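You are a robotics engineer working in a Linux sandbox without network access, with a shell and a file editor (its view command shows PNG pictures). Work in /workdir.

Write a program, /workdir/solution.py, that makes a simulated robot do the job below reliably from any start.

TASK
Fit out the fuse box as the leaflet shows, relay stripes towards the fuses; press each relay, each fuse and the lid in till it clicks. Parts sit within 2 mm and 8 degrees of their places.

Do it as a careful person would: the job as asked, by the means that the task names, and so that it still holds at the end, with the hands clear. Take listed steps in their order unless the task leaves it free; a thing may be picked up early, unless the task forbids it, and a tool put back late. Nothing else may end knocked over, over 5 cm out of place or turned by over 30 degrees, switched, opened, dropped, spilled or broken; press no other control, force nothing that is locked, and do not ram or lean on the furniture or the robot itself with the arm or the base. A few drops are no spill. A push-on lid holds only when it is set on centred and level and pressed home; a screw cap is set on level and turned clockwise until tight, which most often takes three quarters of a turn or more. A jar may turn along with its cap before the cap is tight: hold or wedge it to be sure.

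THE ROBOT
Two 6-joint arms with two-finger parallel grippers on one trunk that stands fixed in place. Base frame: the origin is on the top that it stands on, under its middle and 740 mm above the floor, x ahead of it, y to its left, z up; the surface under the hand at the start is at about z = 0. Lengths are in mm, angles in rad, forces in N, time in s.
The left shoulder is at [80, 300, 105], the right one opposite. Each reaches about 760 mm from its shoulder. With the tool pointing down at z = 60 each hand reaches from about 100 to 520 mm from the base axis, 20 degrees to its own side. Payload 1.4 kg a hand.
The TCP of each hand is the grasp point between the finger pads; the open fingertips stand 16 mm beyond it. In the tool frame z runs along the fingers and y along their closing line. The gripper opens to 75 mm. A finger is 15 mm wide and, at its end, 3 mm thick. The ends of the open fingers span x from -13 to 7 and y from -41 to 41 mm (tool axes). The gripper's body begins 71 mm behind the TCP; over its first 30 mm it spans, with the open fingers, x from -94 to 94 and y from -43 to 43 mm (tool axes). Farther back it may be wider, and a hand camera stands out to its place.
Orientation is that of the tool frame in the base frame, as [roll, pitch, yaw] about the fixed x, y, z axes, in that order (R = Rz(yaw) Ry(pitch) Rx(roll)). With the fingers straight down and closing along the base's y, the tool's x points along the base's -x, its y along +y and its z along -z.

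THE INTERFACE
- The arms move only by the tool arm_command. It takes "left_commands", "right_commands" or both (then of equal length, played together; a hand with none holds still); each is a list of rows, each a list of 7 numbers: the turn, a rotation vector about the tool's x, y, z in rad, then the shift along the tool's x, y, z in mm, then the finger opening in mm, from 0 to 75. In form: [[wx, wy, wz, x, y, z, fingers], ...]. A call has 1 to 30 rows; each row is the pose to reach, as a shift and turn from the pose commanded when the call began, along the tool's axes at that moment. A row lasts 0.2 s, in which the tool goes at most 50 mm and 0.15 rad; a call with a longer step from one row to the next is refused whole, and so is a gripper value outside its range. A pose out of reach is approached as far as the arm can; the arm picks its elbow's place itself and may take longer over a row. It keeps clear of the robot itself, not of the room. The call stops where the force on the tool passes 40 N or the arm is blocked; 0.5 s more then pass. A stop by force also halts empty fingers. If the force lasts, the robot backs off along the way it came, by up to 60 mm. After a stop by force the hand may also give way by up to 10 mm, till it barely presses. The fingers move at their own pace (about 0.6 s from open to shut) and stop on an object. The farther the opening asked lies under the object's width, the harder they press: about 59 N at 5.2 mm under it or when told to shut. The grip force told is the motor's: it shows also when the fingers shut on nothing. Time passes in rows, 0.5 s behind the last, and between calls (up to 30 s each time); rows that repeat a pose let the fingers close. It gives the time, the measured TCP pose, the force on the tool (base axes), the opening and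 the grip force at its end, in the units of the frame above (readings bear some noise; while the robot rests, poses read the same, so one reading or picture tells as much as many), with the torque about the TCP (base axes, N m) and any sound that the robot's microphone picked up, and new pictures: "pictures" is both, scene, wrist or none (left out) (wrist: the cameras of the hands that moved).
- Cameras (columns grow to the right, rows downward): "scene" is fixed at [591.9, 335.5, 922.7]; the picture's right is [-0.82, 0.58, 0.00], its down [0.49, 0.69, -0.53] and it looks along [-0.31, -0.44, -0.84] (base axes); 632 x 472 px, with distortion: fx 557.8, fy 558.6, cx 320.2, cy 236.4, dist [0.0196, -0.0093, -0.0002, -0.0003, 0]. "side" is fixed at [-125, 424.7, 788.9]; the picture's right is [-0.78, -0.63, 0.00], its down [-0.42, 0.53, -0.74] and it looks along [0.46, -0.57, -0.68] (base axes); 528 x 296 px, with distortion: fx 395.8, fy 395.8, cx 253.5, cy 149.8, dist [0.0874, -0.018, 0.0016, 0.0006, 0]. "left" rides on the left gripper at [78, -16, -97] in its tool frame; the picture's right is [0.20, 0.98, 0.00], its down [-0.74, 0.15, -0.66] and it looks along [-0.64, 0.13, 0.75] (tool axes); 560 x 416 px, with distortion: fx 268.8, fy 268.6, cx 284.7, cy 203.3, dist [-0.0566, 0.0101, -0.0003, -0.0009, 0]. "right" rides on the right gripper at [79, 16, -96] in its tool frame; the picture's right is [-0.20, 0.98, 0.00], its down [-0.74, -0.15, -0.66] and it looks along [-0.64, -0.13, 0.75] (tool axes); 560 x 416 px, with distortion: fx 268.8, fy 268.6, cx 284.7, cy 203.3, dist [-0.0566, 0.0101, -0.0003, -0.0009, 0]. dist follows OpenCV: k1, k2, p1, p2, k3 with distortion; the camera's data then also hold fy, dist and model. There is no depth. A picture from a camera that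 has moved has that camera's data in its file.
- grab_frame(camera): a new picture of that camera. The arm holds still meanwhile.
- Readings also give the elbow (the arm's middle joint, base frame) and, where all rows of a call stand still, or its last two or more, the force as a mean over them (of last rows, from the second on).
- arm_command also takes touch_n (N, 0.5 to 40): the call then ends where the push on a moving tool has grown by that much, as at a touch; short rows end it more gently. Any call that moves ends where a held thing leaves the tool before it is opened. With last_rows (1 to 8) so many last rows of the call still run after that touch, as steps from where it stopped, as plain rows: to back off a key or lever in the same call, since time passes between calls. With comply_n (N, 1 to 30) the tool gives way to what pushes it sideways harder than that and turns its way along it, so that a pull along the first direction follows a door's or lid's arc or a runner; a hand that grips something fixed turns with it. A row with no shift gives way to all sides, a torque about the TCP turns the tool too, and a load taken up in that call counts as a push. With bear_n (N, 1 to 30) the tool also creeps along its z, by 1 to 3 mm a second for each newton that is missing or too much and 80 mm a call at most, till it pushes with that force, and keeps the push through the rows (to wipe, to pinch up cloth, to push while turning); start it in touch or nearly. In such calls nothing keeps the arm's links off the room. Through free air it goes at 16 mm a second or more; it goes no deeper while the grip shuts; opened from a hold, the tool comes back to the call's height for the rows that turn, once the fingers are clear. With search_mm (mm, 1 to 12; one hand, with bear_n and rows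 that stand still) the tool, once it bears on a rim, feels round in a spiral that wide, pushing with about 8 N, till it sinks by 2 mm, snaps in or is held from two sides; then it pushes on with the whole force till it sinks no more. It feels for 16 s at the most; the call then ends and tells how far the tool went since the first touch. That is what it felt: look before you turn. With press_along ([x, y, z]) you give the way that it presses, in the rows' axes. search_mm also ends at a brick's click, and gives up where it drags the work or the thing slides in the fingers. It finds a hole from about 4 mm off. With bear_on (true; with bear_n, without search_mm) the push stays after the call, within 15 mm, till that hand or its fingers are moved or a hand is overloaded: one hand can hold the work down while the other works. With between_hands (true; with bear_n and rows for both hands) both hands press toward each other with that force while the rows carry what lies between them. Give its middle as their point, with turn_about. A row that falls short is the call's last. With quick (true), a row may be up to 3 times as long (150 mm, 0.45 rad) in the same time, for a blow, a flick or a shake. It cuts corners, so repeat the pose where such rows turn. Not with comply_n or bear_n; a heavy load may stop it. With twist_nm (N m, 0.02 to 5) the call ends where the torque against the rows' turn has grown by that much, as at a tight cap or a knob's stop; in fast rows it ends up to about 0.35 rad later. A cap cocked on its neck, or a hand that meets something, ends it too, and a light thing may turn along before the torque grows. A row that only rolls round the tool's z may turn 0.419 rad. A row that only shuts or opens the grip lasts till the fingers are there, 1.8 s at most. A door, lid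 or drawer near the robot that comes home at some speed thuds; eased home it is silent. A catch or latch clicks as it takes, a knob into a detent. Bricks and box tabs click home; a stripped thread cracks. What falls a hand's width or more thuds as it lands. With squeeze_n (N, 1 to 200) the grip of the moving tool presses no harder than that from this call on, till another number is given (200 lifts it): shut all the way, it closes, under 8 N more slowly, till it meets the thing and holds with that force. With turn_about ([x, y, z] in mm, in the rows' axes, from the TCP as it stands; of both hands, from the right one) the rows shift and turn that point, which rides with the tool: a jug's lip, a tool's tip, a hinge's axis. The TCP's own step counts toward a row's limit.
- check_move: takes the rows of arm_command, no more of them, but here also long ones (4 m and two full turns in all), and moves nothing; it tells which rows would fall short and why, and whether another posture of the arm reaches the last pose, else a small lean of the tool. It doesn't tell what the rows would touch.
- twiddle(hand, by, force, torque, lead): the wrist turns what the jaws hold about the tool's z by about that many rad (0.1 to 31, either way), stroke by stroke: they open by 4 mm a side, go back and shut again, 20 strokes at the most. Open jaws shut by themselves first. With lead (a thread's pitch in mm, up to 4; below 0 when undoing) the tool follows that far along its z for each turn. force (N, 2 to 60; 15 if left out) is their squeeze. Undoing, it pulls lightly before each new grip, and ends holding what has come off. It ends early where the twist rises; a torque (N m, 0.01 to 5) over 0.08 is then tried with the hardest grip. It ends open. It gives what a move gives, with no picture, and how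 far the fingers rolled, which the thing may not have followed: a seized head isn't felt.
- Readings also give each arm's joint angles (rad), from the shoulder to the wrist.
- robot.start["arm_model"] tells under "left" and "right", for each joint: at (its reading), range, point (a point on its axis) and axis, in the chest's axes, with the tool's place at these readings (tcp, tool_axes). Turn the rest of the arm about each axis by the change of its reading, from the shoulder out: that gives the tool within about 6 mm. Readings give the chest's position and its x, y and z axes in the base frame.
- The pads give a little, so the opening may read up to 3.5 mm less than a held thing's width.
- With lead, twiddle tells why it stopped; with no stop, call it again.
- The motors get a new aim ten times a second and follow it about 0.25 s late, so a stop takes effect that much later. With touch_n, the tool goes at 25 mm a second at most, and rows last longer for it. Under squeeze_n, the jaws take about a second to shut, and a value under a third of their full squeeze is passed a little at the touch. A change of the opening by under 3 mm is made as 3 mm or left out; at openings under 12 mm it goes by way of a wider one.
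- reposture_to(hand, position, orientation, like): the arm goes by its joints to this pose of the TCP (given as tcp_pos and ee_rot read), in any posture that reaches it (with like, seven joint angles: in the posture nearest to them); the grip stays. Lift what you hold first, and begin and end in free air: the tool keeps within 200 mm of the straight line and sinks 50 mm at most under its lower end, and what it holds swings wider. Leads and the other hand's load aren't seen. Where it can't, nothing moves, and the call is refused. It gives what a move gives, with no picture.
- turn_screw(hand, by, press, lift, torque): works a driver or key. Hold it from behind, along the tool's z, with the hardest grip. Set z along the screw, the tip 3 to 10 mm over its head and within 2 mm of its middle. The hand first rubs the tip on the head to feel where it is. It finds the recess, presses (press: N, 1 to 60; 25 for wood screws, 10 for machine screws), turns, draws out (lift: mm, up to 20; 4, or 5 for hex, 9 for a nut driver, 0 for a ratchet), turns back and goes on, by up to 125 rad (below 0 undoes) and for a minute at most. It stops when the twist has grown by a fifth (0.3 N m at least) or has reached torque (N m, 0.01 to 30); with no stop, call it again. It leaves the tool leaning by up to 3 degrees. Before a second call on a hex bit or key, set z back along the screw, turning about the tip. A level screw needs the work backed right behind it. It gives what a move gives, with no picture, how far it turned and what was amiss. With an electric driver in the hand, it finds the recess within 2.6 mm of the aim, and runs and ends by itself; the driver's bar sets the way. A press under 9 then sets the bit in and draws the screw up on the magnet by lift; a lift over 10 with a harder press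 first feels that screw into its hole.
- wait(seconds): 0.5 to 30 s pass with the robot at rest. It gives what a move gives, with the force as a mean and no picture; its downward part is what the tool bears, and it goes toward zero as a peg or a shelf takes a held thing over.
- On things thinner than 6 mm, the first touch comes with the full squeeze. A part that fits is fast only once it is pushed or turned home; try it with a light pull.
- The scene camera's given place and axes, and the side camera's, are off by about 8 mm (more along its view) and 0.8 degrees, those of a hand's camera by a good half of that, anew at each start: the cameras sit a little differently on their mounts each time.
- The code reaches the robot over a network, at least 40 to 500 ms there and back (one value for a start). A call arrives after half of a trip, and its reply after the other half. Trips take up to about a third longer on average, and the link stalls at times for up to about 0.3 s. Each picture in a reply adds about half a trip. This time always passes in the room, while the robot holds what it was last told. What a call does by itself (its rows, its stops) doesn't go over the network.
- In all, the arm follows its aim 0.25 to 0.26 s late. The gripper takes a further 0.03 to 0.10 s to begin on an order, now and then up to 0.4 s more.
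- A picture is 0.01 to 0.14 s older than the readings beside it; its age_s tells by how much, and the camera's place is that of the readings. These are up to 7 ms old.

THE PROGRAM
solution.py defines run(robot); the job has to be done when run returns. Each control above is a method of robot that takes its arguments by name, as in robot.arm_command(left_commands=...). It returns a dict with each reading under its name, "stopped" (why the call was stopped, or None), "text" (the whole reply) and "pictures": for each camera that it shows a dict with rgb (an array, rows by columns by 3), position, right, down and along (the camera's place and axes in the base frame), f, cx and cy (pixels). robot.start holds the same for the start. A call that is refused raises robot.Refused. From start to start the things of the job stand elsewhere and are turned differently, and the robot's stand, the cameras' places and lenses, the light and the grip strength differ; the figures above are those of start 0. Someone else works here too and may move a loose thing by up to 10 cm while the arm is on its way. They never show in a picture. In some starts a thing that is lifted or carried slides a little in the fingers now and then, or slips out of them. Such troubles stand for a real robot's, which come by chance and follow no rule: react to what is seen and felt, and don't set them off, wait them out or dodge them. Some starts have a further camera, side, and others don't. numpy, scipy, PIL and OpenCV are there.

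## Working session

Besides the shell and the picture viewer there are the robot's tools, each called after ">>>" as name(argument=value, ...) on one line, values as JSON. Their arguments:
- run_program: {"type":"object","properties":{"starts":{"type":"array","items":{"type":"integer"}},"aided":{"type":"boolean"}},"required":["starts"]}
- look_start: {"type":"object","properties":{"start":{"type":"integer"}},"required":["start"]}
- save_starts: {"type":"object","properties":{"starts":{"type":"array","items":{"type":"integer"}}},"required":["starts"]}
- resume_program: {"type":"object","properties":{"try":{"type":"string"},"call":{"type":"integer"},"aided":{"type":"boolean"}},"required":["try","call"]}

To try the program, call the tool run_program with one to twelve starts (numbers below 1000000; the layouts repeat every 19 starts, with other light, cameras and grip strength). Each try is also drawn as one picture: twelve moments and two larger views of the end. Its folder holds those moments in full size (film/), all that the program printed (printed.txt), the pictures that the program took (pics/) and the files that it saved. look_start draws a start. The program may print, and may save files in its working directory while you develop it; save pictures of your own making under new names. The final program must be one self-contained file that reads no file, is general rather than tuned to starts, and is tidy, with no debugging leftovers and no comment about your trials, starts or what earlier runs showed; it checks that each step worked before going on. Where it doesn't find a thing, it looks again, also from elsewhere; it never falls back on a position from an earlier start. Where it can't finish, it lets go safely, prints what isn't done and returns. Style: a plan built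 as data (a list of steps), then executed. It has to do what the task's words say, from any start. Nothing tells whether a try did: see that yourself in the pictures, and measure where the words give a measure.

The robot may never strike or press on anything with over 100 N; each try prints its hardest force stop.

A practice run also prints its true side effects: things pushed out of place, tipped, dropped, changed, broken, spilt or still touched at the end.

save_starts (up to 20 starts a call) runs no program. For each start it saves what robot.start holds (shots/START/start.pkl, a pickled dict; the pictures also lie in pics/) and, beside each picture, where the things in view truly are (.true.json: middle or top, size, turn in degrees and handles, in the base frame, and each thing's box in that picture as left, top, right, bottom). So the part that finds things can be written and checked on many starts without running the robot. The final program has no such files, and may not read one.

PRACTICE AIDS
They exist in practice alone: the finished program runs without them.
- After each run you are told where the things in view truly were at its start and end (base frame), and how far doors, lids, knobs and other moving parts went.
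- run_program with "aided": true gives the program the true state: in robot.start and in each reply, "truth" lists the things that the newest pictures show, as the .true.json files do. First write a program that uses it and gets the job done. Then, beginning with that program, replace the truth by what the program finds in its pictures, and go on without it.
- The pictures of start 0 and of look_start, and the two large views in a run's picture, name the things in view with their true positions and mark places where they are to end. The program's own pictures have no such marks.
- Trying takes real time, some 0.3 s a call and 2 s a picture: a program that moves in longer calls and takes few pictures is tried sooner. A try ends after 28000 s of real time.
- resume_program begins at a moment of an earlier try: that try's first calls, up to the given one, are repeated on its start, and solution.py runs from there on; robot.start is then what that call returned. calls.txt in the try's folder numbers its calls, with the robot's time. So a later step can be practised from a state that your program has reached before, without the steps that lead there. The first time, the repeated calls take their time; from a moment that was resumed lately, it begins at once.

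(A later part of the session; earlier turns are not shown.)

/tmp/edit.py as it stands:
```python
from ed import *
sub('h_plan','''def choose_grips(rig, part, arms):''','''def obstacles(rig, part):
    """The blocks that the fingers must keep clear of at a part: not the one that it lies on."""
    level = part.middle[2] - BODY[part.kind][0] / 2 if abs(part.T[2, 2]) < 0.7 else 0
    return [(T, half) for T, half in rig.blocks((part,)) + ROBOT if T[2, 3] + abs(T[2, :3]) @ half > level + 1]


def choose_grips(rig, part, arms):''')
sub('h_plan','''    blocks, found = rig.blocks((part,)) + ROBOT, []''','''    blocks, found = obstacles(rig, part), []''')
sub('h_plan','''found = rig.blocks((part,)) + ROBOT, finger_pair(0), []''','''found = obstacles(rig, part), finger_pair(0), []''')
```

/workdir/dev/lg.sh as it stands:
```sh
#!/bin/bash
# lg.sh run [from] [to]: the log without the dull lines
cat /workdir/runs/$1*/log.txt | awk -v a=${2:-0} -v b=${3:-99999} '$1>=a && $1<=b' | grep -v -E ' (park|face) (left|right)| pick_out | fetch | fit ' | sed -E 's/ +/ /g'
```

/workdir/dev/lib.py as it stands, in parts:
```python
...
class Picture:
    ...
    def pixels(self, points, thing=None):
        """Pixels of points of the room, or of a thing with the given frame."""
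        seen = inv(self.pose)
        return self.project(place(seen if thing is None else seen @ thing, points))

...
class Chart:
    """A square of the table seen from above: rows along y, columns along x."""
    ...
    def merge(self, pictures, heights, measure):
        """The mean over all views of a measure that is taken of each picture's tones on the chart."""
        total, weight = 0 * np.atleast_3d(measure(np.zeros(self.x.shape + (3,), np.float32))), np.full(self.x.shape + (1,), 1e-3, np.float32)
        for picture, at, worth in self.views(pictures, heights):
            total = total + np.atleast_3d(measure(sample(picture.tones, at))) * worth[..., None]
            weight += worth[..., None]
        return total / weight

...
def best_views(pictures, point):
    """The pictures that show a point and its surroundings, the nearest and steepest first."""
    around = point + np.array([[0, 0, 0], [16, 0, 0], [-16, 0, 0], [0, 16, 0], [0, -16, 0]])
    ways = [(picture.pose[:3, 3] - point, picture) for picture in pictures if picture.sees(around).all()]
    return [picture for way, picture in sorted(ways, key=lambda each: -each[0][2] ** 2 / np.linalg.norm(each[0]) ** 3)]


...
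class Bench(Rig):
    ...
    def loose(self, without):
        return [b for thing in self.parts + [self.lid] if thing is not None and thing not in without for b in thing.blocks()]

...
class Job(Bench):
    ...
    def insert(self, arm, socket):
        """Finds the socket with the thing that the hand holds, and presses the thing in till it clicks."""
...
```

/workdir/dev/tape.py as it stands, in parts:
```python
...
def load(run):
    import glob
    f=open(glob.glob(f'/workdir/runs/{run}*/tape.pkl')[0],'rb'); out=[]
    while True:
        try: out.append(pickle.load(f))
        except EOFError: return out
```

```bash
cd /workdir; grep -n "stopped: .*left the" runs/035_start42/log.txt | cut -c1-300; n=$(grep "stopped: .*left the" runs/035_start42/log.txt | awk '{print $1}'); dev/lg.sh 035_start42 $((n-25)) $((n+30)) | cut -c1-190 | head -50; echo; dev/lg.sh 035_start39 225 300 | cut -c1-200 | head -60
```

```text
870: 908 2012.2           !! arm_command stopped: stopped in row 6 (left hand): the held thing left the tool; the commanded pose is now the measured one heard: None
 883 1954.0 held green moved [ 0. -0. -0. -0.2 -0.1 -0.1] share 0.77 at [ 284.1 -168.3 81.3] true green fuse [ 283. -168. 76.]
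 883 1954.0 -> [ 0. -0. -90.2 283.1 -168. 62.3]
 883 1954.0 peck right [ 0. -0. -90.2 283.1 -168. 62.3] [2.2 2.2]
 884 1956.0 at [5. 2.5 2.8] deg [-0.2 -0.1 -0.6] F [-1. 0.4 0. ]
 885 1960.9 at [ 2.1 1.8 -0.8] deg [-0. -0. 0.] F [0.9 0.6 4.8]
 886 1960.9 held green moved [ 0. -0. -0. 0. -0. 0.] share 0.72 at [ 284.9 -170.1 72.4] true green fuse [ 284. -170. 67.]
 886 1960.9 felt [1.8 0.9 0. ] mouth moved [ 0.3 0.9 -0.8]
 886 1960.9 peck right [ 0. 0. -90.3 284. -168.3 61.4] [0. 0.]
 887 1963.0 at [ 2.4 -0.2 2.4] deg [-0.1 -0.2 -0.3] F [-0.8 0.3 -1.3]
 888 1967.8 at [ 0.1 0.4 -1.8] deg [ 0.2 -0. -0.1] F [-0.1 0.3 1.4]
 889 1970.1 at [-0.6 -0.8 -6.9] deg [-0.8 -0.2 -0. ] F [0.8 0.4 6.3]
 890 1972.3 at [-0.6 -1.9 -9.2] deg [-0.5 -0.1 0.1] F [-0.1 0.3 11.7]
 891 1974.6 !! arm_command stopped: None heard: snap
 891 1974.6 at [ -0.1 -3.4 -14.1] deg [-0.8 -0.4 0.1] F [ 1.1 -1.5 15. ]
 892 1976.9 at [ -0.7 -0.4 -12.8] deg [ 0.6 -0.1 -0.2] F [2.3 0.3 3.5]
 893 1979.1 at [ -0. 0.2 -12.4] deg [ 0.3 -0.1 -0.3] F [0. 0.2 0.8]
 893 1979.1 let_go right [ 0. 0. 0. 77.5 -27. 0. ]
 895 1982.0 === STEP 12 fuse 8, red
 895 1982.0 inspect <red [497.6 60.3 4.3] z[-0.3 -1. -0. ] fit0.84>
 899 1989.6 -> <red [494.4 56.6 4.3] z[-0.3 -1. -0. ] fit0.78>
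 899 1989.6 -> <red [494.4 56.6 4.3] z[-0.3 -1. -0. ] fit0.78>
 900 1991.7 pick <red [494.4 56.6 4.3] z[-0.3 -1. -0. ] fit0.78> <grip left w34 o48 ready0 s2.6>
 902 1996.2 follow moved [ 2.2 -0. 0. 0. -1. -2.6] <red [496.5 58.6 4.3] z[-0.3 -1. -0. ] fit0.78> true red fuse [496. 64. 4.]
 904 2000.5 follow moved [ 1.1 -0. 0. -0. 0.5 -1. ] <red [496.5 59.7 4.3] z[-0.2 -1. -0. ] fit0.78> true red fuse [496. 64. 4.]
 906 2008.8 shut left <red [496.5 59.7 4.3] z[-0.2 -1. -0. ] fit0.78> [ 58.8 -75.4 58.8 499.1 70.3 4.3] 34.00
 908 2012.2 !! arm_command stopped: stopped in row 6 (left hand): the held thing left the tool; the commanded pose is now the measured one heard: None
 909 2013.3 TROUBLE the red fuse has left the fingers
 909 2013.3 recover
 909 2013.3 look_again
 909 2013.3 look_around left ()
 918 2032.6 TROUBLE no place to look from
 925 2044.7 TROUBLE no place to look from
 928 2054.7 TROUBLE no place to look from
 933 2067.5 look_around right list10
 935 2072.1 TROUBLE no place to look from

 226 481.6 -> <grey [269.4 277. 14. ] z[-0.4 0.9 0. ] fit0.73>
 226 481.6 -> <grey [269.4 277. 14. ] z[-0.4 0.9 0. ] fit0.73>
 228 485.0 pick <grey [269.4 277. 14. ] z[-0.4 0.9 0. ] fit0.73> <grip left w28 o42 ready1 s6.4>
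 231 491.9 follow moved [ 0.1 -0. -0. 0. -0.3 1.4] <grey [268.5 278.1 14. ] z[-0.4 0.9 -0. ] fit0.73> true grey relay [270. 273. 14.]
 233 499.8 shut left <grey [268.5 278.1 14. ] z[-0.4 0.9 -0. ] fit0.73> [-49.7 -79.7 -49.7 274.2 266.4 14. ] 28.00
 236 503.2 held grey moved [-0. -0. 0. 0.4 0.1 0.3] share 0.66 at [267.3 279.2 70.4] true grey relay [269. 273. 71.]
 236 503.2 hand_over [ 0. 0. 0. 31. 30. 0.]
 236 503.2 offer [ 0. 0. 0. 31. 30. 0.]
 240 509.4 held grey moved [ 0. -0. -0. -0.1 -0.3 -0.1] share 0.89 at [235.9 -11.9 91. ] true grey relay [240. -9. 88.]
 244 516.4 offered moved [ 0. -0. 0. 0.6 -0. -0.2] share 0.83 NO STRIPE
 247 523.7 TROUBLE the relay's stripe can't be made out
 247 523.7 recover
 247 523.7 lay_down left
 251 531.0 inspect <grey [241.9 -18.9 14. ] z[-0.9 -0.5 0. ] fit1.00>
 253 533.5 -> <grey [242.4 -18.9 14. ] z[-0.9 -0.5 0. ] fit0.62>
 253 533.5 -> <grey [242.4 -18.9 14. ] z[-0.9 -0.5 0. ] fit0.62>
 254 539.1 pick <grey [242.4 -18.9 14. ] z[-0.9 -0.5 0. ] fit0.62> <grip left w28 o42 ready1 s6.7>
 256 541.2 follow moved [-0.3 -0. -0. 0. 0.2 1.1] <grey [241.3 -19.3 14. ] z[-0.9 -0.5 0. ] fit0.62> true grey relay [247. -16. 14.]
 258 549.2 shut left <grey [241.3 -19.3 14. ] z[-0.9 -0.5 0. ] fit0.62> [ 23.5 -87.8 23.5 252.6 -12.8 14. ] 28.00
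 261 552.2 held grey moved [ 0. -0. 0. -0.7 -0.1 -0.4] share 0.81 at [240.1 -18.3 68.4] true grey relay [246. -15. 68.]
 261 552.2 hand_over [ 0. 0. 0. 31. 30. 0.]
 261 552.2 offer [ 0. 0. 0. 31. 30. 0.]
 263 555.5 held grey moved [ 0. -0. -0. -0. -0.2 -0. ] share 0.88 at [220.6 -19.5 86.6] true grey relay [222. -17. 82.]
 267 562.5 offered moved [ 0. -0. 0. 1.4 1.8 -2.9] share 0.67 [-0. 0. -0. 0.8 -2.5 3.4]
 267 562.5 -> ([119.3 119.3 -15.7 0. 3.6 28.5] [ 55.7 20.2 -117.3 225.5 -13.4 76.5])
 268 566.9 shut right <grey [ 5.8 -0.2 7.4] z[ 1. 0. -0.] fit1.00> [ 55.7 20.2 -117.3 225.5 -13.4 76.5] 28.00
 274 574.9 held grey moved [-0. -0. 0. -0.4 0.3 -0.3] share 0.76 at [219.2 -21.2 85.2] true grey relay [222. -17. 82.]
 274 574.9 insert right [ 0. 0. 0. 31. 30. 0.]
 274 574.9 hover right [ 0. 0. 0. 31. 30. 0.]
 276 578.1 held grey moved [ 0. -0. -0. -0.3 0.2 -0.2] share 0.67 at [ 327.1 -158.1 121.3] true grey relay [ 327. -158. 115.]
 277 582.4 at [1. 1.2 6.8] deg [ 0.2 -0.2 0. ] F [0.3 0.1 0.1]
 278 582.4 held grey moved [ 0. -0. -0. -0.1 -0.1 -0.1] share 0.81 at [ 327.3 -158.4 81. ] true grey relay [ 327. -158. 75.]
 278 582.4 -> [ -0. -0. -174.5 328.2 -157. 61.4]
 278 582.4 peck right [ -0. -0. -174.5 328.2 -157. 61.4] [2.2 2.2]
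 279 584.0 at [1.7 6.1 1.7] deg [ 0.2 -0.2 -0.5] F [ 1.3 -0.2 0.1]
 280 588.6 at [2.8 3. 0.2] deg [ 0.2 0. -0.1] F [ 0.9 -0.3 4.8]
 281 588.6 held grey moved [ 0. -0. -0. 0.1 -0.1 0.1] share 0.68 at [ 325.8 -160.3 74.5] true grey relay [ 326. -161. 69.]
 281 588.6 felt [ 2.2 3.3 -0. ] mouth moved [ 0.4 -0.2 0.1]
 281 588.6 peck right [ 0. -0.1 -174.3 327.7 -156.8 61.5] [0. 0.]
 282 590.3 at [0.6 3.1 1.9] deg [ 0.1 -0.1 -0.3] F [-2.5 -1.1 -1.4]
 283 594.9 at [ 0. -0.4 -2.2] deg [-0.1 0. 0.1] F [2. 0.5 3.5]
 284 597.0 at [ 0.4 0.4 -5.6] deg [ 0.2 -0.2 0.1] F [0.1 0.1 7.2]
 285 599.0 at [ 1. 0.1 -7.9] deg [-0. -0.3 0. ] F [-1. 0.4 13.1]
 286 600.3 !! arm_command stopped: stopped in row 3 (right hand): the force on the tool passed its limit at 40 N (the readings are from after the stop); the commanded pose is now the measured one hear
 286 600.3 at [ 0.1 -0.3 -10.9] deg [-0.1 -0.1 0.2] F [-0.2 0. -0.2]
 287 602.4 at [ 0.2 -0.3 -11.1] deg [-0.1 -0.1 0.1] F [ 0.1 -0.1 2.7]
 288 604.4 at [ 0. 0.1 -11.1] deg [ 0. -0.1 -0. ] F [2. 0.6 3.2]
 288 604.4 let_go right [ 0. 0. 0. 31. 30. 0.]
 291 608.0 === STEP 4 relay 4, teal
 291 608.0 inspect <teal [336.2 299.9 14. ] z[-0.5 0.9 0. ] fit0.64>
 296 616.3 -> <teal [335.4 300.5 14. ] z[-0.5 0.9 0. ] fit0.77>
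 296 616.3 -> <teal [335.4 300.5 14. ] z[-0.5 0.9 0. ] fit0.77>
 297 618.3 pick <teal [335.4 300.5 14. ] z[-0.5 0.9 0. ] fit0.77> <grip left w28 o42 ready1 s6.7>
 299 622.6 follow moved [-0.2 -0. -0. 0. 1.3 0.5] <teal [336.3 301.6 14. ] z[-0.5 0.9 0. ] fit0.77> true teal relay [338. 296. 14.]
```

```bash
cd /workdir; cat > dev/t_onbox.py <<'E'
import sys; sys.path.insert(0,'/workdir/dev')
from replay import *
CASES=[('035_start43',(243,-115,64),'white'),('035_start60',(336,-9,69),'white'),('035_start66',(414,-72,64),'grey'),('035_start46',(297,-95,54),'green'),('035_start49',(334,22,19),'white'),('035_start42',(462,78,17),'red')]
def sets(name):
    out=[]
    for f in sorted(glob.glob('/workdir/runs/'+name+'/d/*loose.pkl')):
        d=pickle.load(open(f,'rb'))
        if len(d[0])>1: out.append((int(f.split('/')[-1][:4]),d[0]))
    return out
if __name__=='__main__':
  rows=[]
  for name,at,colour in CASES:
    S=sets(name); print(name,[(c,len(p)) for c,p in S]); c,pics=S[-1]
    V=best_views(pics,np.array(at,float))[:4]
    ims=[cv2.resize(cv2.getRectSubPix(p.rgb,(130,110),tuple(map(float,p.pixels([at])[0]))),None,fx=2,fy=2,interpolation=cv2.INTER_CUBIC) for p in V]
    ims+=[0*ims[0]]*(4-len(ims))
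    ch=Chart(at,(130,110),1); L=ch.merge(pics,at[2]+9,lambda t:t[...,2])[...,0]
    ims.append(np.dstack([np.clip(160+L*100,0,255)]*3).astype(np.uint8)); rows.append(np.hstack(ims))
  cv2.imwrite('v/a.png',np.vstack(rows)[...,::-1])
E
python3 dev/t_onbox.py
```

```text
035_start43 [(87, 29), (230, 20), (289, 23), (339, 19), (387, 19), (437, 20), (488, 19), (544, 20), (601, 20)]
035_start60 [(96, 31), (275, 23), (342, 23), (402, 22), (465, 25), (524, 21), (585, 23), (647, 23), (702, 22)]
035_start66 [(93, 33), (299, 21), (362, 23), (424, 23), (487, 22), (546, 23), (605, 24), (666, 22), (723, 22), (783, 22), (843, 21)]
035_start46 [(89, 30), (264, 19), (399, 18)]
035_start49 [(89, 30), (258, 21)]
035_start42 [(97, 31), (710, 24), (965, 21)]
```

View /workdir/v/a.png

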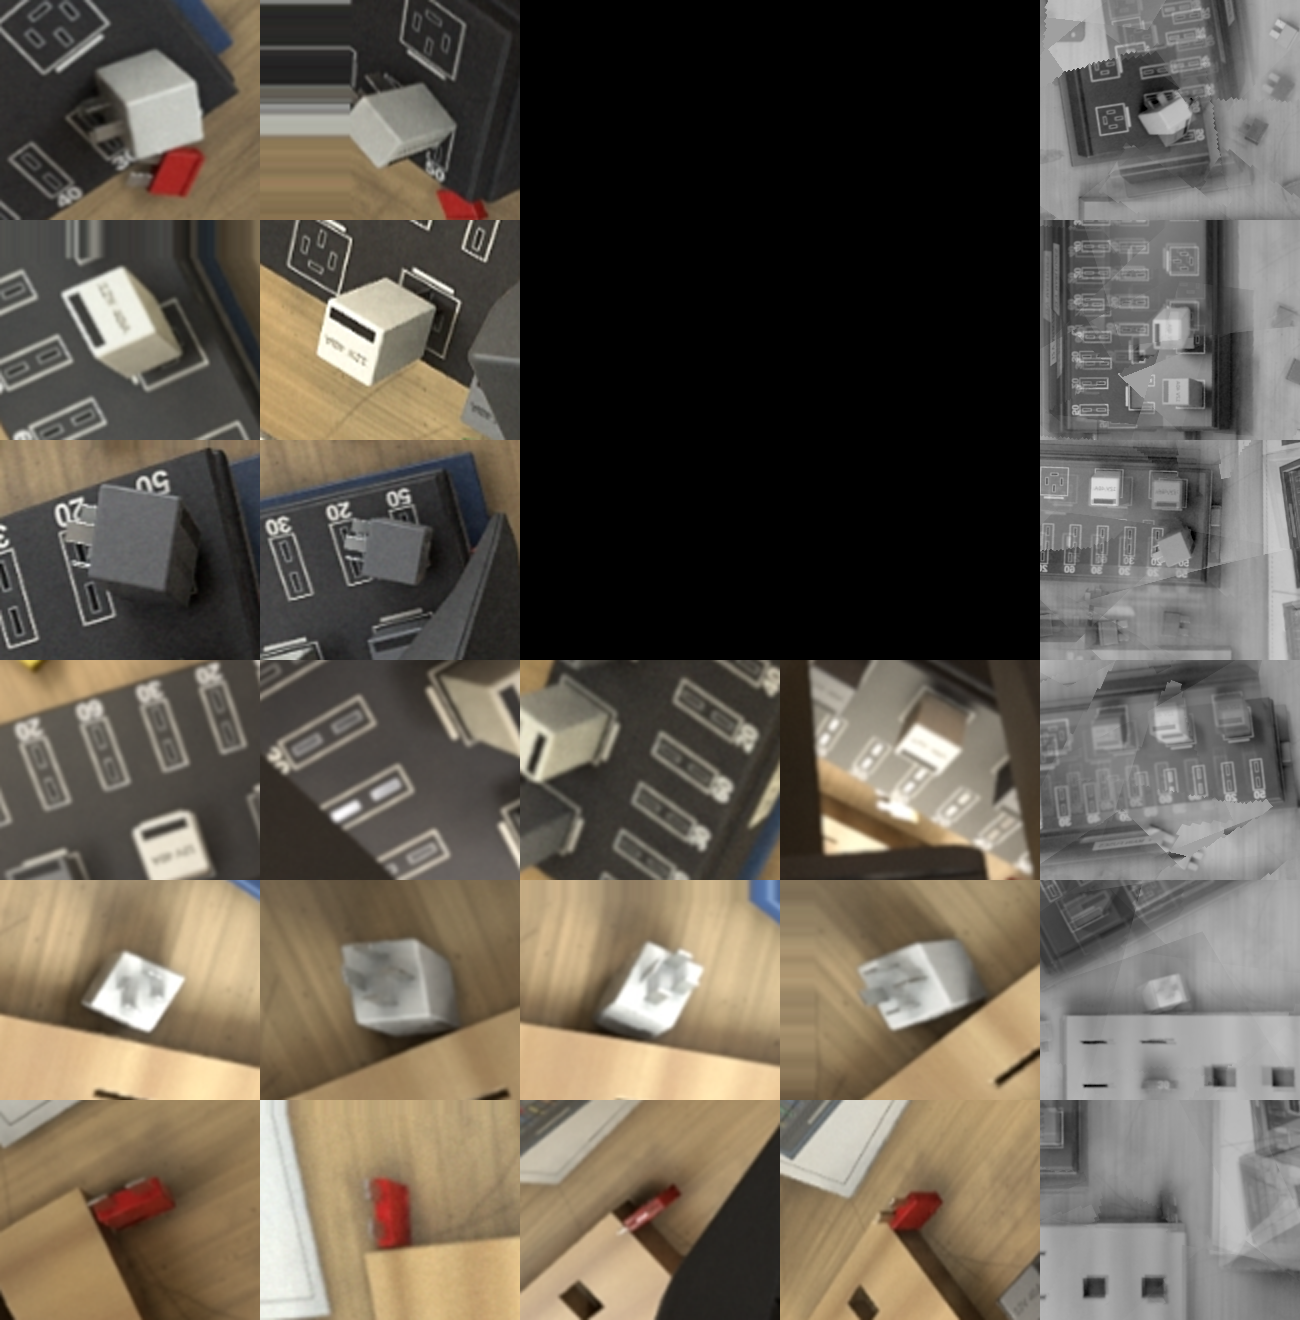

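```bash
cd /workdir; ls; wc -l src/*.py dev/lib.py; cat solution.py; cat dev/build.sh; cat dev/e.sh; ls runs | tail -20
```

```text
dev
dump.py
mont.py
pics
runs
shots
solution.py
src
start0
states
t.py
t2.py
t2b.py
t3.py
t4.py
v
   145 src/a_geo.py
    31 src/b_facts.py
   277 src/c_sight.py
   261 src/c_thing.py
   143 src/d_arm.py
   161 src/e_room.py
   213 src/f_rig.py
   193 src/g_scene.py
   196 src/h_plan.py
   280 src/i_bench.py
   427 src/j_job.py
  2327 dev/lib.py
  4654 total
import sys
sys.path.insert(0,'/workdir/dev')
import wrap
def run(robot): wrap.main(robot,tries=5,drops=2)
#!/bin/bash
cd /workdir; cat src/[a-z]_*.py > dev/lib.py; python3 -m pyflakes dev/lib.py 2>/dev/null; python3 -c "import sys; sys.path.insert(0,'dev'); import lib"
#!/bin/bash
# runs an edit script from stdin, then builds
cd /workdir/dev; (echo "from ed import *"; cat) > /tmp/edit.py; PYTHONPATH=. python3 /tmp/edit.py && ./build.sh
033_start37
034_start38
034_start39
034_start40
034_start41
034_start42
034_start43
034_start44
034_start45
034_start47
035_start39
035_start42
035_start43
035_start46
035_start48
035_start49
035_start50
035_start60
035_start62
035_start66
```

```bash
cd /workdir; cat src/j_job.py
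```

```text
# ---------------------------------------------------------------- the work

PRESSES = (9, 15, 20, 24, 28, 32)  # N, one after the other till the thing clicks
HOVER = 48.0  # from where the hand works to where it comes and goes
BESIDE = np.array([2.2, 2.2])  # where a thing is sure to miss its socket
PECKS = 10  # at a socket
TRIES = 6  # for each step


def between_pads(thing, T, width):
    """The frame T of a thing on the tool, as the closing pads square and centre it."""
    axis = abs(T[1, :3]).argmax()
    lean = np.cross(T[:3, axis] * np.sign(T[1, axis]), [0, 1, 0])
    middle = spot(T, SHAPES[thing.kind].middle)
    T = shift(*middle) @ frame([*lean, 0, 0, 0]) @ shift(*-middle) @ T
    return shift(y=-spot(T, [0, 0, (BODY[thing.kind][2] - width / 2) * (axis == 2)])[1]) @ T


class Search:
    """Where a socket lies from where it is seen, as odds that each miss changes."""

    def __init__(self, kind):
        self.places = np.stack(np.meshgrid(*[np.arange(-3.5, 3.51, 0.1)] * 2), -1)
        squares = (self.places ** 2).sum(-1)
        self.odds = np.exp(-squares / 0.5) + 0.04 * np.exp(-squares / 3.5)
        self.play = np.array(PLAYS[kind])
        self.strays = [np.zeros(2)] * 2  # of the hand, from its aims

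    def catches(self, at):
        """For each place of the socket, how likely the thing goes in when it comes down at a point."""
        return ramp(abs(self.places - at) - self.play, 0.3, -0.3).prod(-1)

    def missed(self, aim, at):
        self.odds *= 1 - 0.9 * self.catches(at)
        self.strays.append(at - aim)

    def best(self):
        """The aim that promises most."""
        chances = cv2.filter2D(self.odds, -1, blur(self.catches(0), 2), borderType=cv2.BORDER_CONSTANT)
        return self.places.reshape(-1, 2)[chances.argmax()] - np.clip(np.mean(self.strays[-5:], 0), -1.5, 1.5)


class Job(Bench):
    """The steps of the plan and the moves that they are made of."""

    lid_rest = None  # the frame from which the lid was taken

    def holds(self, arm):
        """Whether the fingers are shut on something."""
        return arm.jaws == 0 and arm.opening > 4

    def shut(self, arm, thing, T, width):
        """Shuts the fingers on a thing whose frame in the room is T."""
        self.grip(arm, 0)
        tall = BODY[thing.kind][2]
        if width == tall + PINS[thing.kind] and arm.opening < tall + 2:  # a finger has passed over the pins
            width = tall
        if not -3.5 < arm.opening - width < 2:
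            missed = arm.opening
            self.grip(arm, min(width + 12, OPEN))
            raise Trouble(f"the fingers shut to {missed:.0f} mm on the {thing.colour} {thing.kind}")
        arm.load = Thing(thing.colour, between_pads(thing, inv(arm.tool) @ T, width))

    def check_load(self, arm, picture=None):
        """Makes sure that the hand still holds its thing, and sees where it sits between the fingers."""
        if not self.holds(arm):
            raise Trouble(f"the {arm.load.colour} {arm.load.kind} has left the fingers")
        picture = picture or self.picture(arm)
        T, share = locate_held(picture, arm.load, arm.tool)
        if share > 0.35:
            arm.load.T = T
            if not arm.load.striped:
                arm.load.read_stripe(picture, arm.tool @ T)
        return share

    def follow(self, arm, thing):
        """Looks again at a thing that the hand hovers over, if enough of it can be seen from there."""
        picture, shape = self.picture(arm).screen(self.stands() + self.loose((thing, self.lid)), -1.5), SHAPES[thing.kind]
        shown, shares = picture.sees(shape.points + 0.5 * shape.signs * [1, 0, 1], thing.T), shape.outline(picture, thing.T)[2]
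        if shares @ shown < 0.4 * shares.sum():
            return
        x, y, yaw = grid(*[np.arange(-7.5, 7.6, 1.25)] * 2, rad(np.arange(-6, 7, 3)))
        frames = planar(thing.middle[0] + x, thing.middle[1] + y, yaw) @ shift(*-thing.middle[:2]) @ thing.T
        scores = outline_scores(picture, thing.kind, thing.colour, frames, shown) - 0.008 * np.hypot(x, y)
        T, share = fit_resting(picture, thing.kind, thing.colour, frames[scores.argmax()])
        if share < 0.15:
            raise Trouble(f"the {thing.colour} {thing.kind} is no longer where it was")
        if share > 0.42:  # in a glare, the earlier look is the better one
            thing.T = T

    def reach_for(self, thing, grip):
        """Brings the fingers down to a resting thing."""
        arm = grip.arm
        self.park(self.other(arm))
        self.grip(arm, grip.opening)
        self.travel(arm, arm.over(thing.T @ grip.frame, HOVER))
        self.follow(arm, thing)
        tips = lowest(thing.T @ grip.frame, finger_pair(grip.opening))
        top = thing.middle[2] + (abs(thing.T[2, :3]) * SHAPES[thing.kind].half).sum()
        over = shift(z=max(top + 6, 26) - tips)
        self.ease(arm, over @ thing.T @ grip.frame)
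        if grip.score < 4:
            self.follow(arm, thing)
            self.ease(arm, over @ thing.T @ grip.frame)
        goal = thing.T @ grip.frame
        stop = self.ease(arm, shift(z=-0.5) @ goal, 7)
        if stop or arm.tool[2, 3] > goal[2, 3] + 4.5:
            raise Trouble(f"the fingers met something above the {thing.colour} {thing.kind}")

    def nudge(self, part, grip):
        """Pushes a lying part out into the open with the shut fingers."""
        arm = grip.arm
        self.reach_for(part, grip)
        start = shift(z=-4) @ part.T @ grip.frame  # so that they brush the table
        if not (self.line(arm, start, 6) or self.line(arm, shift(*(NUDGE + STANDOFF) * grip.way) @ start, 6)):
            self.line(arm, shift(*NUDGE * grip.way) @ start, 6)
            part.T = shift(*NUDGE * grip.way) @ part.T
        self.rise(arm, 50)

    def pick(self, thing, grip):
        """Takes a resting thing and lifts it."""
        arm = grip.arm
        self.reach_for(thing, grip)
        self.shut(arm, thing, thing.T, grip.width)
        self.parts = [part for part in self.parts if part is not thing]
        self.lid = None if thing is self.lid else self.lid
        self.rise(arm, 55)
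        self.check_load(arm)

    def lay_down(self, arm):
        """Lays the part that the hand holds on a free place of the table, or the lid where it was."""
        self.park(self.other(arm))
        thing = arm.load
        bed = self.lid_rest @ inv(thing.T) if thing.kind == "lid" else choose_bed(self, arm)
        self.travel(arm, arm.over(bed, HOVER), then=bed)
        self.line(arm, bed, 9)
        T = arm.tool @ thing.T
        self.grip(arm, min(arm.opening + 16, OPEN))
        arm.load = None
        if thing.kind == "lid":
            self.lid = Thing(thing.colour, self.lid_rest)
        else:
            ground = planar(*spot(T, SHAPES[thing.kind].middle)[:2], math.atan2(-T[1, 2], -T[0, 2]))
            self.parts.append(Thing(thing.colour, ground @ rests(thing.kind)["flat"]))
        self.rise(arm, 50)

    def fetch(self, colour):
        """Gets a part into the left hand, held so that the right hand can take it by its head."""
        for moves in range(7):
            part = self.pick_out(colour)
            grips = choose_grips(self, part, self.arms)
            least = min(2, grips[0].score - 2) if grips else 0
            grip = self.first_possible(part, [grip for grip in grips if grip.ready and grip.score > least] + grips)
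            if grip is None or grip.score < 1.5 and moves < 2:
                grip = self.first_possible(part, choose_nudges(self, part)) or grip
            if grip is None:
                part, grip = self.in_the_way(part)
            if grip.way is not None:
                self.nudge(part, grip)
                continue
            self.pick(part, grip)
            if grip.ready and part.colour == colour:
                return
            self.lay_down(grip.arm)
        raise Trouble(f"the {colour} {KINDS[colour]} doesn't come to lie handily")

    def first_possible(self, part, grips):
        """The first of the grips on a part to which the robot finds a way, or None."""
        failures = 0
        for grip in grips:
            arm, goal = grip.arm, part.T @ grip.frame
            if barred_room(arm, arm.joints(shift(z=[0, HOVER]) @ goal)).min() > 0 and failures < 15:
                try:
                    self.park(self.other(arm))
                    self.grip(arm, grip.opening)
                    self.way_to(arm, arm.over(goal, HOVER), then=goal)
                    return grip
                except Trouble:
                    failures += 1
        return None

    def in_the_way(self, part):
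        """A neighbour that keeps the fingers from a part, and a grip on it."""
        for other in sorted(self.parts, key=lambda each: np.linalg.norm(each.middle - part.middle))[1:3]:
            if np.linalg.norm(other.middle - part.middle) < 70:
                other = self.inspect(other)
                grip = self.first_possible(other, choose_grips(self, other, self.arms)) if other else None
                if grip is not None:
                    return other, grip
        raise Trouble(f"the fingers can't get at the {part.colour} {part.kind}")

    def offer(self, socket):
        """Brings the hands together; gives the right one's grip and the part's frame as that hand sees it."""
        left, right = self.arms
        part = left.load
        for tries in range(5):
            closing = int(abs(part.T[1, 0]) > 0.7)
            grip = head_grip(right, part.kind, self.box @ socket, closing)
            self.grip(right, BODY[part.kind][closing] + 15)
            holds = [part.T] + [part.T @ turn(2, math.pi)] * (part.kind == "fuse")
            meetings = [(*choose_meeting(self, (inv(T), grip)), T) for T in holds]
            meeting, ease, part.T = max(meetings, key=lambda each: min(each[1], 0.3) - each[0][2, 3] / 1500)
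            if ease < 0.15 - 0.03 * tries:
                self.routes += 1
                continue
            self.travel(left, meeting @ inv(part.T))
            self.check_load(left)
            if gap(left.tool @ part.T, meeting)[1] > rad(45):
                continue
            self.travel(right, left.tool @ part.T @ grip @ shift(z=-55))
            self.line(right, left.tool @ part.T @ grip @ shift(z=-32))
            picture = self.picture(right)
            T, share = locate_offered(picture, part, left.tool @ part.T)
            if share < 0.4:
                T = left.tool @ part.T
            seen = find_stripe(picture, T) if part.kind == "relay" else T
            if seen is not None and gap(seen, T)[1] < rad(45):
                return grip, seen
            self.line(right, right.tool @ shift(z=-35))
            self.park(right)
            if seen is None:
                raise Trouble("the relay's stripe can't be made out")
            part.T, part.striped = part.T @ turn(2, yaw_of(inv(T) @ seen)), True
        raise Trouble("no place for the hands to meet")

    def hand_over(self, socket):
        """Passes the part from the left hand to the right one."""
        left, right = self.arms
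        part, width = left.load, left.opening
        grip, T = self.offer(socket)
        stop = self.ease(right, T @ grip, 8)
        miss = right.tool[:3, 3] - (T @ grip)[:3, 3]
        if not stop and 2.5 < np.linalg.norm(miss) < 8:
            stop = self.ease(right, shift(*-0.7 * miss) @ T @ grip, 8)
        if stop or gap(right.tool, T @ grip)[0] > 4 or not self.holds(left):
            raise Trouble("the right hand didn't get round the part")
        self.shut(right, part, T, BODY[part.kind][abs(grip[:3, 1]).argmax()])
        left.load, right.load.striped = None, True
        self.grip(left, width + 14)
        self.line(left, left.tool @ shift(z=-50))
        self.park(left)
        self.check_load(right)

    def sight(self, arm, socket):
        """The frame at which the held thing would touch its socket, as the hand's camera sees it now, or None."""
        picture = self.picture(arm)
        self.check_load(arm, picture)
        if arm.load.kind == "lid":  # it dims the print, and needs no fine aim
            return self.box @ socket @ shift(z=STROKE["lid"])
        usable = self.usable(picture, self.box)
        box, count, _ = track_print(picture, self.box, usable, (5, 3, 1.5), np.r_[rad([0.4] * 3), [2] * 3])
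        return box @ socket @ shift(z=STROKE[arm.load.kind]) if count > max(30, 0.45 * usable.sum()) else None

    def hover(self, arm, socket):
        """Brings the thing close over its socket; gives what sight does."""
        for _ in range(3):
            self.travel(arm, arm.over(self.box @ socket @ inv(arm.load.T), STROKE[arm.load.kind] + HOVER))
            mouth = self.sight(arm, socket)
            if mouth is not None:
                self.ease(arm, mouth @ shift(z=8 + DROOP[arm.load.kind]) @ inv(arm.load.T))
                mouth = self.sight(arm, socket)
            if mouth is not None:
                return mouth
            self.rise(arm, 45)
            self.find_box(arm)
        raise Trouble("the socket can't be made out")

    def peck(self, arm, mouth, at):
        """Sets the thing down lightly at a point of the socket's mouth, the first joint's play taken up to one side."""
        def rows(heights):
            return arm.joints(mouth @ shift(*at, np.add(heights, DROOP[arm.load.kind])) @ inv(arm.load.T))

        aside = rows([2, 3.5, 3.5])
        aside[1:, 0] -= 6 * PLAY
        if self.send(arm, aside) or self.send(arm, rows(np.r_[3, 3, np.linspace(2.5, 0.2, 14)]), 14, rows([-1, -2.5, -4, -5])):
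            raise Trouble("the hand met something at the socket")

    def height(self, arm, mouth):
        return (inv(mouth) @ arm.tool @ arm.load.T)[2, 3]

    def feel(self, arm, socket):
        """As sight, while the thing stands on the box: that tells how far from the camera it is."""
        mouth = self.sight(arm, socket)
        if mouth is None:
            raise Trouble("the box is no longer where it was")
        ray = spot(arm.tool @ arm.load.T, SHAPES[arm.load.kind].middle) - (arm.tool @ arm.mount)[:3, 3]
        ray = mouth[:3, 2] if arm.load.kind == "lid" else ray
        return shift(*ray * self.height(arm, mouth) / (ray @ mouth[:3, 2])) @ mouth

    def first_touch(self, arm, socket, mouth):
        """Sets a part down beside its socket; gives what feel does."""
        for _ in range(3):
            self.peck(arm, mouth, BESIDE)
            stands, mouth = self.height(arm, mouth) > -2.5, self.feel(arm, socket)
            if stands:
                break
        return mouth

    def insert(self, arm, socket):
        """Finds the socket with the thing that the hand holds, and presses the thing in till it clicks."""
        thing, self.clicked = arm.load, False
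        for _ in range(2):
            search, mouth = Search(thing.kind), self.hover(arm, socket)
            if thing.kind != "lid":
                mouth = self.first_touch(arm, socket, mouth)
            for _ in range(PECKS):
                aim = search.best()
                self.peck(arm, mouth, aim)
                if self.press(arm, mouth):
                    break
                mouth = self.feel(arm, socket)
                search.missed(aim, (inv(mouth) @ arm.tool @ thing.T)[:2, 3])
            for _ in range(2):
                if not self.clicked and self.height(arm, mouth) < -5:  # it is jammed, and a fresh grip frees it
                    self.grip(arm, arm.opening + 8)
                    self.grip(arm, 0)
                    self.press(arm, mouth)
            if self.clicked:
                return
            self.rise(arm, 45)
        raise Trouble(f"the {thing.colour} {thing.kind} doesn't go in")

    def bear(self, arm, mouth, force):
        """Keeps the thing upright where it is, and bears down on it with a force."""
        thing = arm.load
        T = mouth @ shift(*(inv(mouth) @ arm.tool @ thing.T)[:3, 3]) @ inv(thing.T)
        start, goal = self.aimed(arm), arm.pressing(T, spot(thing.T, [0, 0, -5]), force)
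        way = np.linspace(start, np.clip(goal, JOINT_LOW, JOINT_HIGH), 4 + int(abs(goal - start).max() / 0.1))[1:]
        return self.send(arm, np.vstack([way, np.tile(way[-1], (4, 1))]), 7)

    def press(self, arm, mouth):
        """Presses ever harder till the thing clicks, if it sinks in at all, and lets up; tells whether it sank in."""
        for force in PRESSES:
            stop = self.bear(arm, mouth, force)
            sunk = self.clicked or self.height(arm, mouth) < -1.3 - 0.08 * force
            if stop or self.clicked or not sunk or not self.holds(arm):
                break
        self.bear(arm, mouth, 2)
        if self.clicked:
            self.bear(arm, mouth, 0)
        return sunk

    def let_go(self, arm, socket):
        """Leaves the hand's thing in its socket."""
        self.seated.append(Thing(arm.load.colour, socket))
        self.grip(arm, arm.opening + 10)
        arm.load = None
        self.rise(arm, 45)

    def fit(self, colour, number):
        """Puts a relay or a fuse into the socket with this number."""
        socket = SOCKETS[KINDS[colour]][number - 1]
        if any(part.T is socket for part in self.seated):
            return
        self.fetch(colour)
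        self.hand_over(socket)
        self.insert(self.right, socket)
        self.let_go(self.right, socket)

    def close(self):
        """Presses the lid onto the box."""
        arm = self.right
        if any(part.kind == "lid" for part in self.seated):
            return
        self.park(self.left)
        self.grip(arm, OPEN)
        self.find_box(arm)
        self.inspect_lid()
        self.lid_rest = self.lid.T
        grip, socket = lid_grip(self, self.lid)
        self.pick(self.lid, grip)
        self.insert(arm, socket)
        self.let_go(arm, socket)

    def withdraw(self):
        """Takes the hands out of the way, empty."""
        self.recover()
        for arm in self.arms:
            self.park(arm)

    def recover(self):
        """After trouble: gets the hands free and empty."""
        for arm in self.arms:
            if not self.holds(arm):
                arm.load = None
        for arm in (self.right, self.left):
            if self.room_at(arm)(arm.q) < 15:
                near = self.room_at(arm, alone=True)(arm.q) > 15
                if near:
                    self.line(arm, arm.tool @ shift(z=-45))
                else:
                    self.rise(arm, 45)
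        for arm in self.arms:
            if arm.load is not None:
                self.lay_down(arm)


PLAN = ([("find the things", Job.survey, ())]
        + [(f"relay {k}, {colour}", Job.fit, (colour, k)) for k, colour in enumerate(RELAYS, 1)]
        + [(f"fuse {k}, {colour}", Job.fit, (colour, k)) for k, colour in enumerate(FUSES, 1)]
        + [("lid", Job.close, ()), ("hands clear", Job.withdraw, ())])


def attempt(job, name, step, arguments):
    """Does a step, trying again after trouble; tells whether it got done."""
    for tries in range(TRIES):
        job.upset = tries > 0
        try:
            if job.upset:
                job.recover()
            step(job, *arguments)
            return True
        except Trouble as trouble:
            print(f"{name}: {trouble}")
    return False


def run(robot):
    job = Job(robot)
    for done, (name, step, arguments) in enumerate(PLAN):
        if not attempt(job, name, step, arguments):
            attempt(job, "letting go", Job.withdraw, ())
            print("Not done:", "; ".join(name for name, _, _ in PLAN[done:-1]))
            return
    print("All relays, all fuses and the lid have clicked home.")
```

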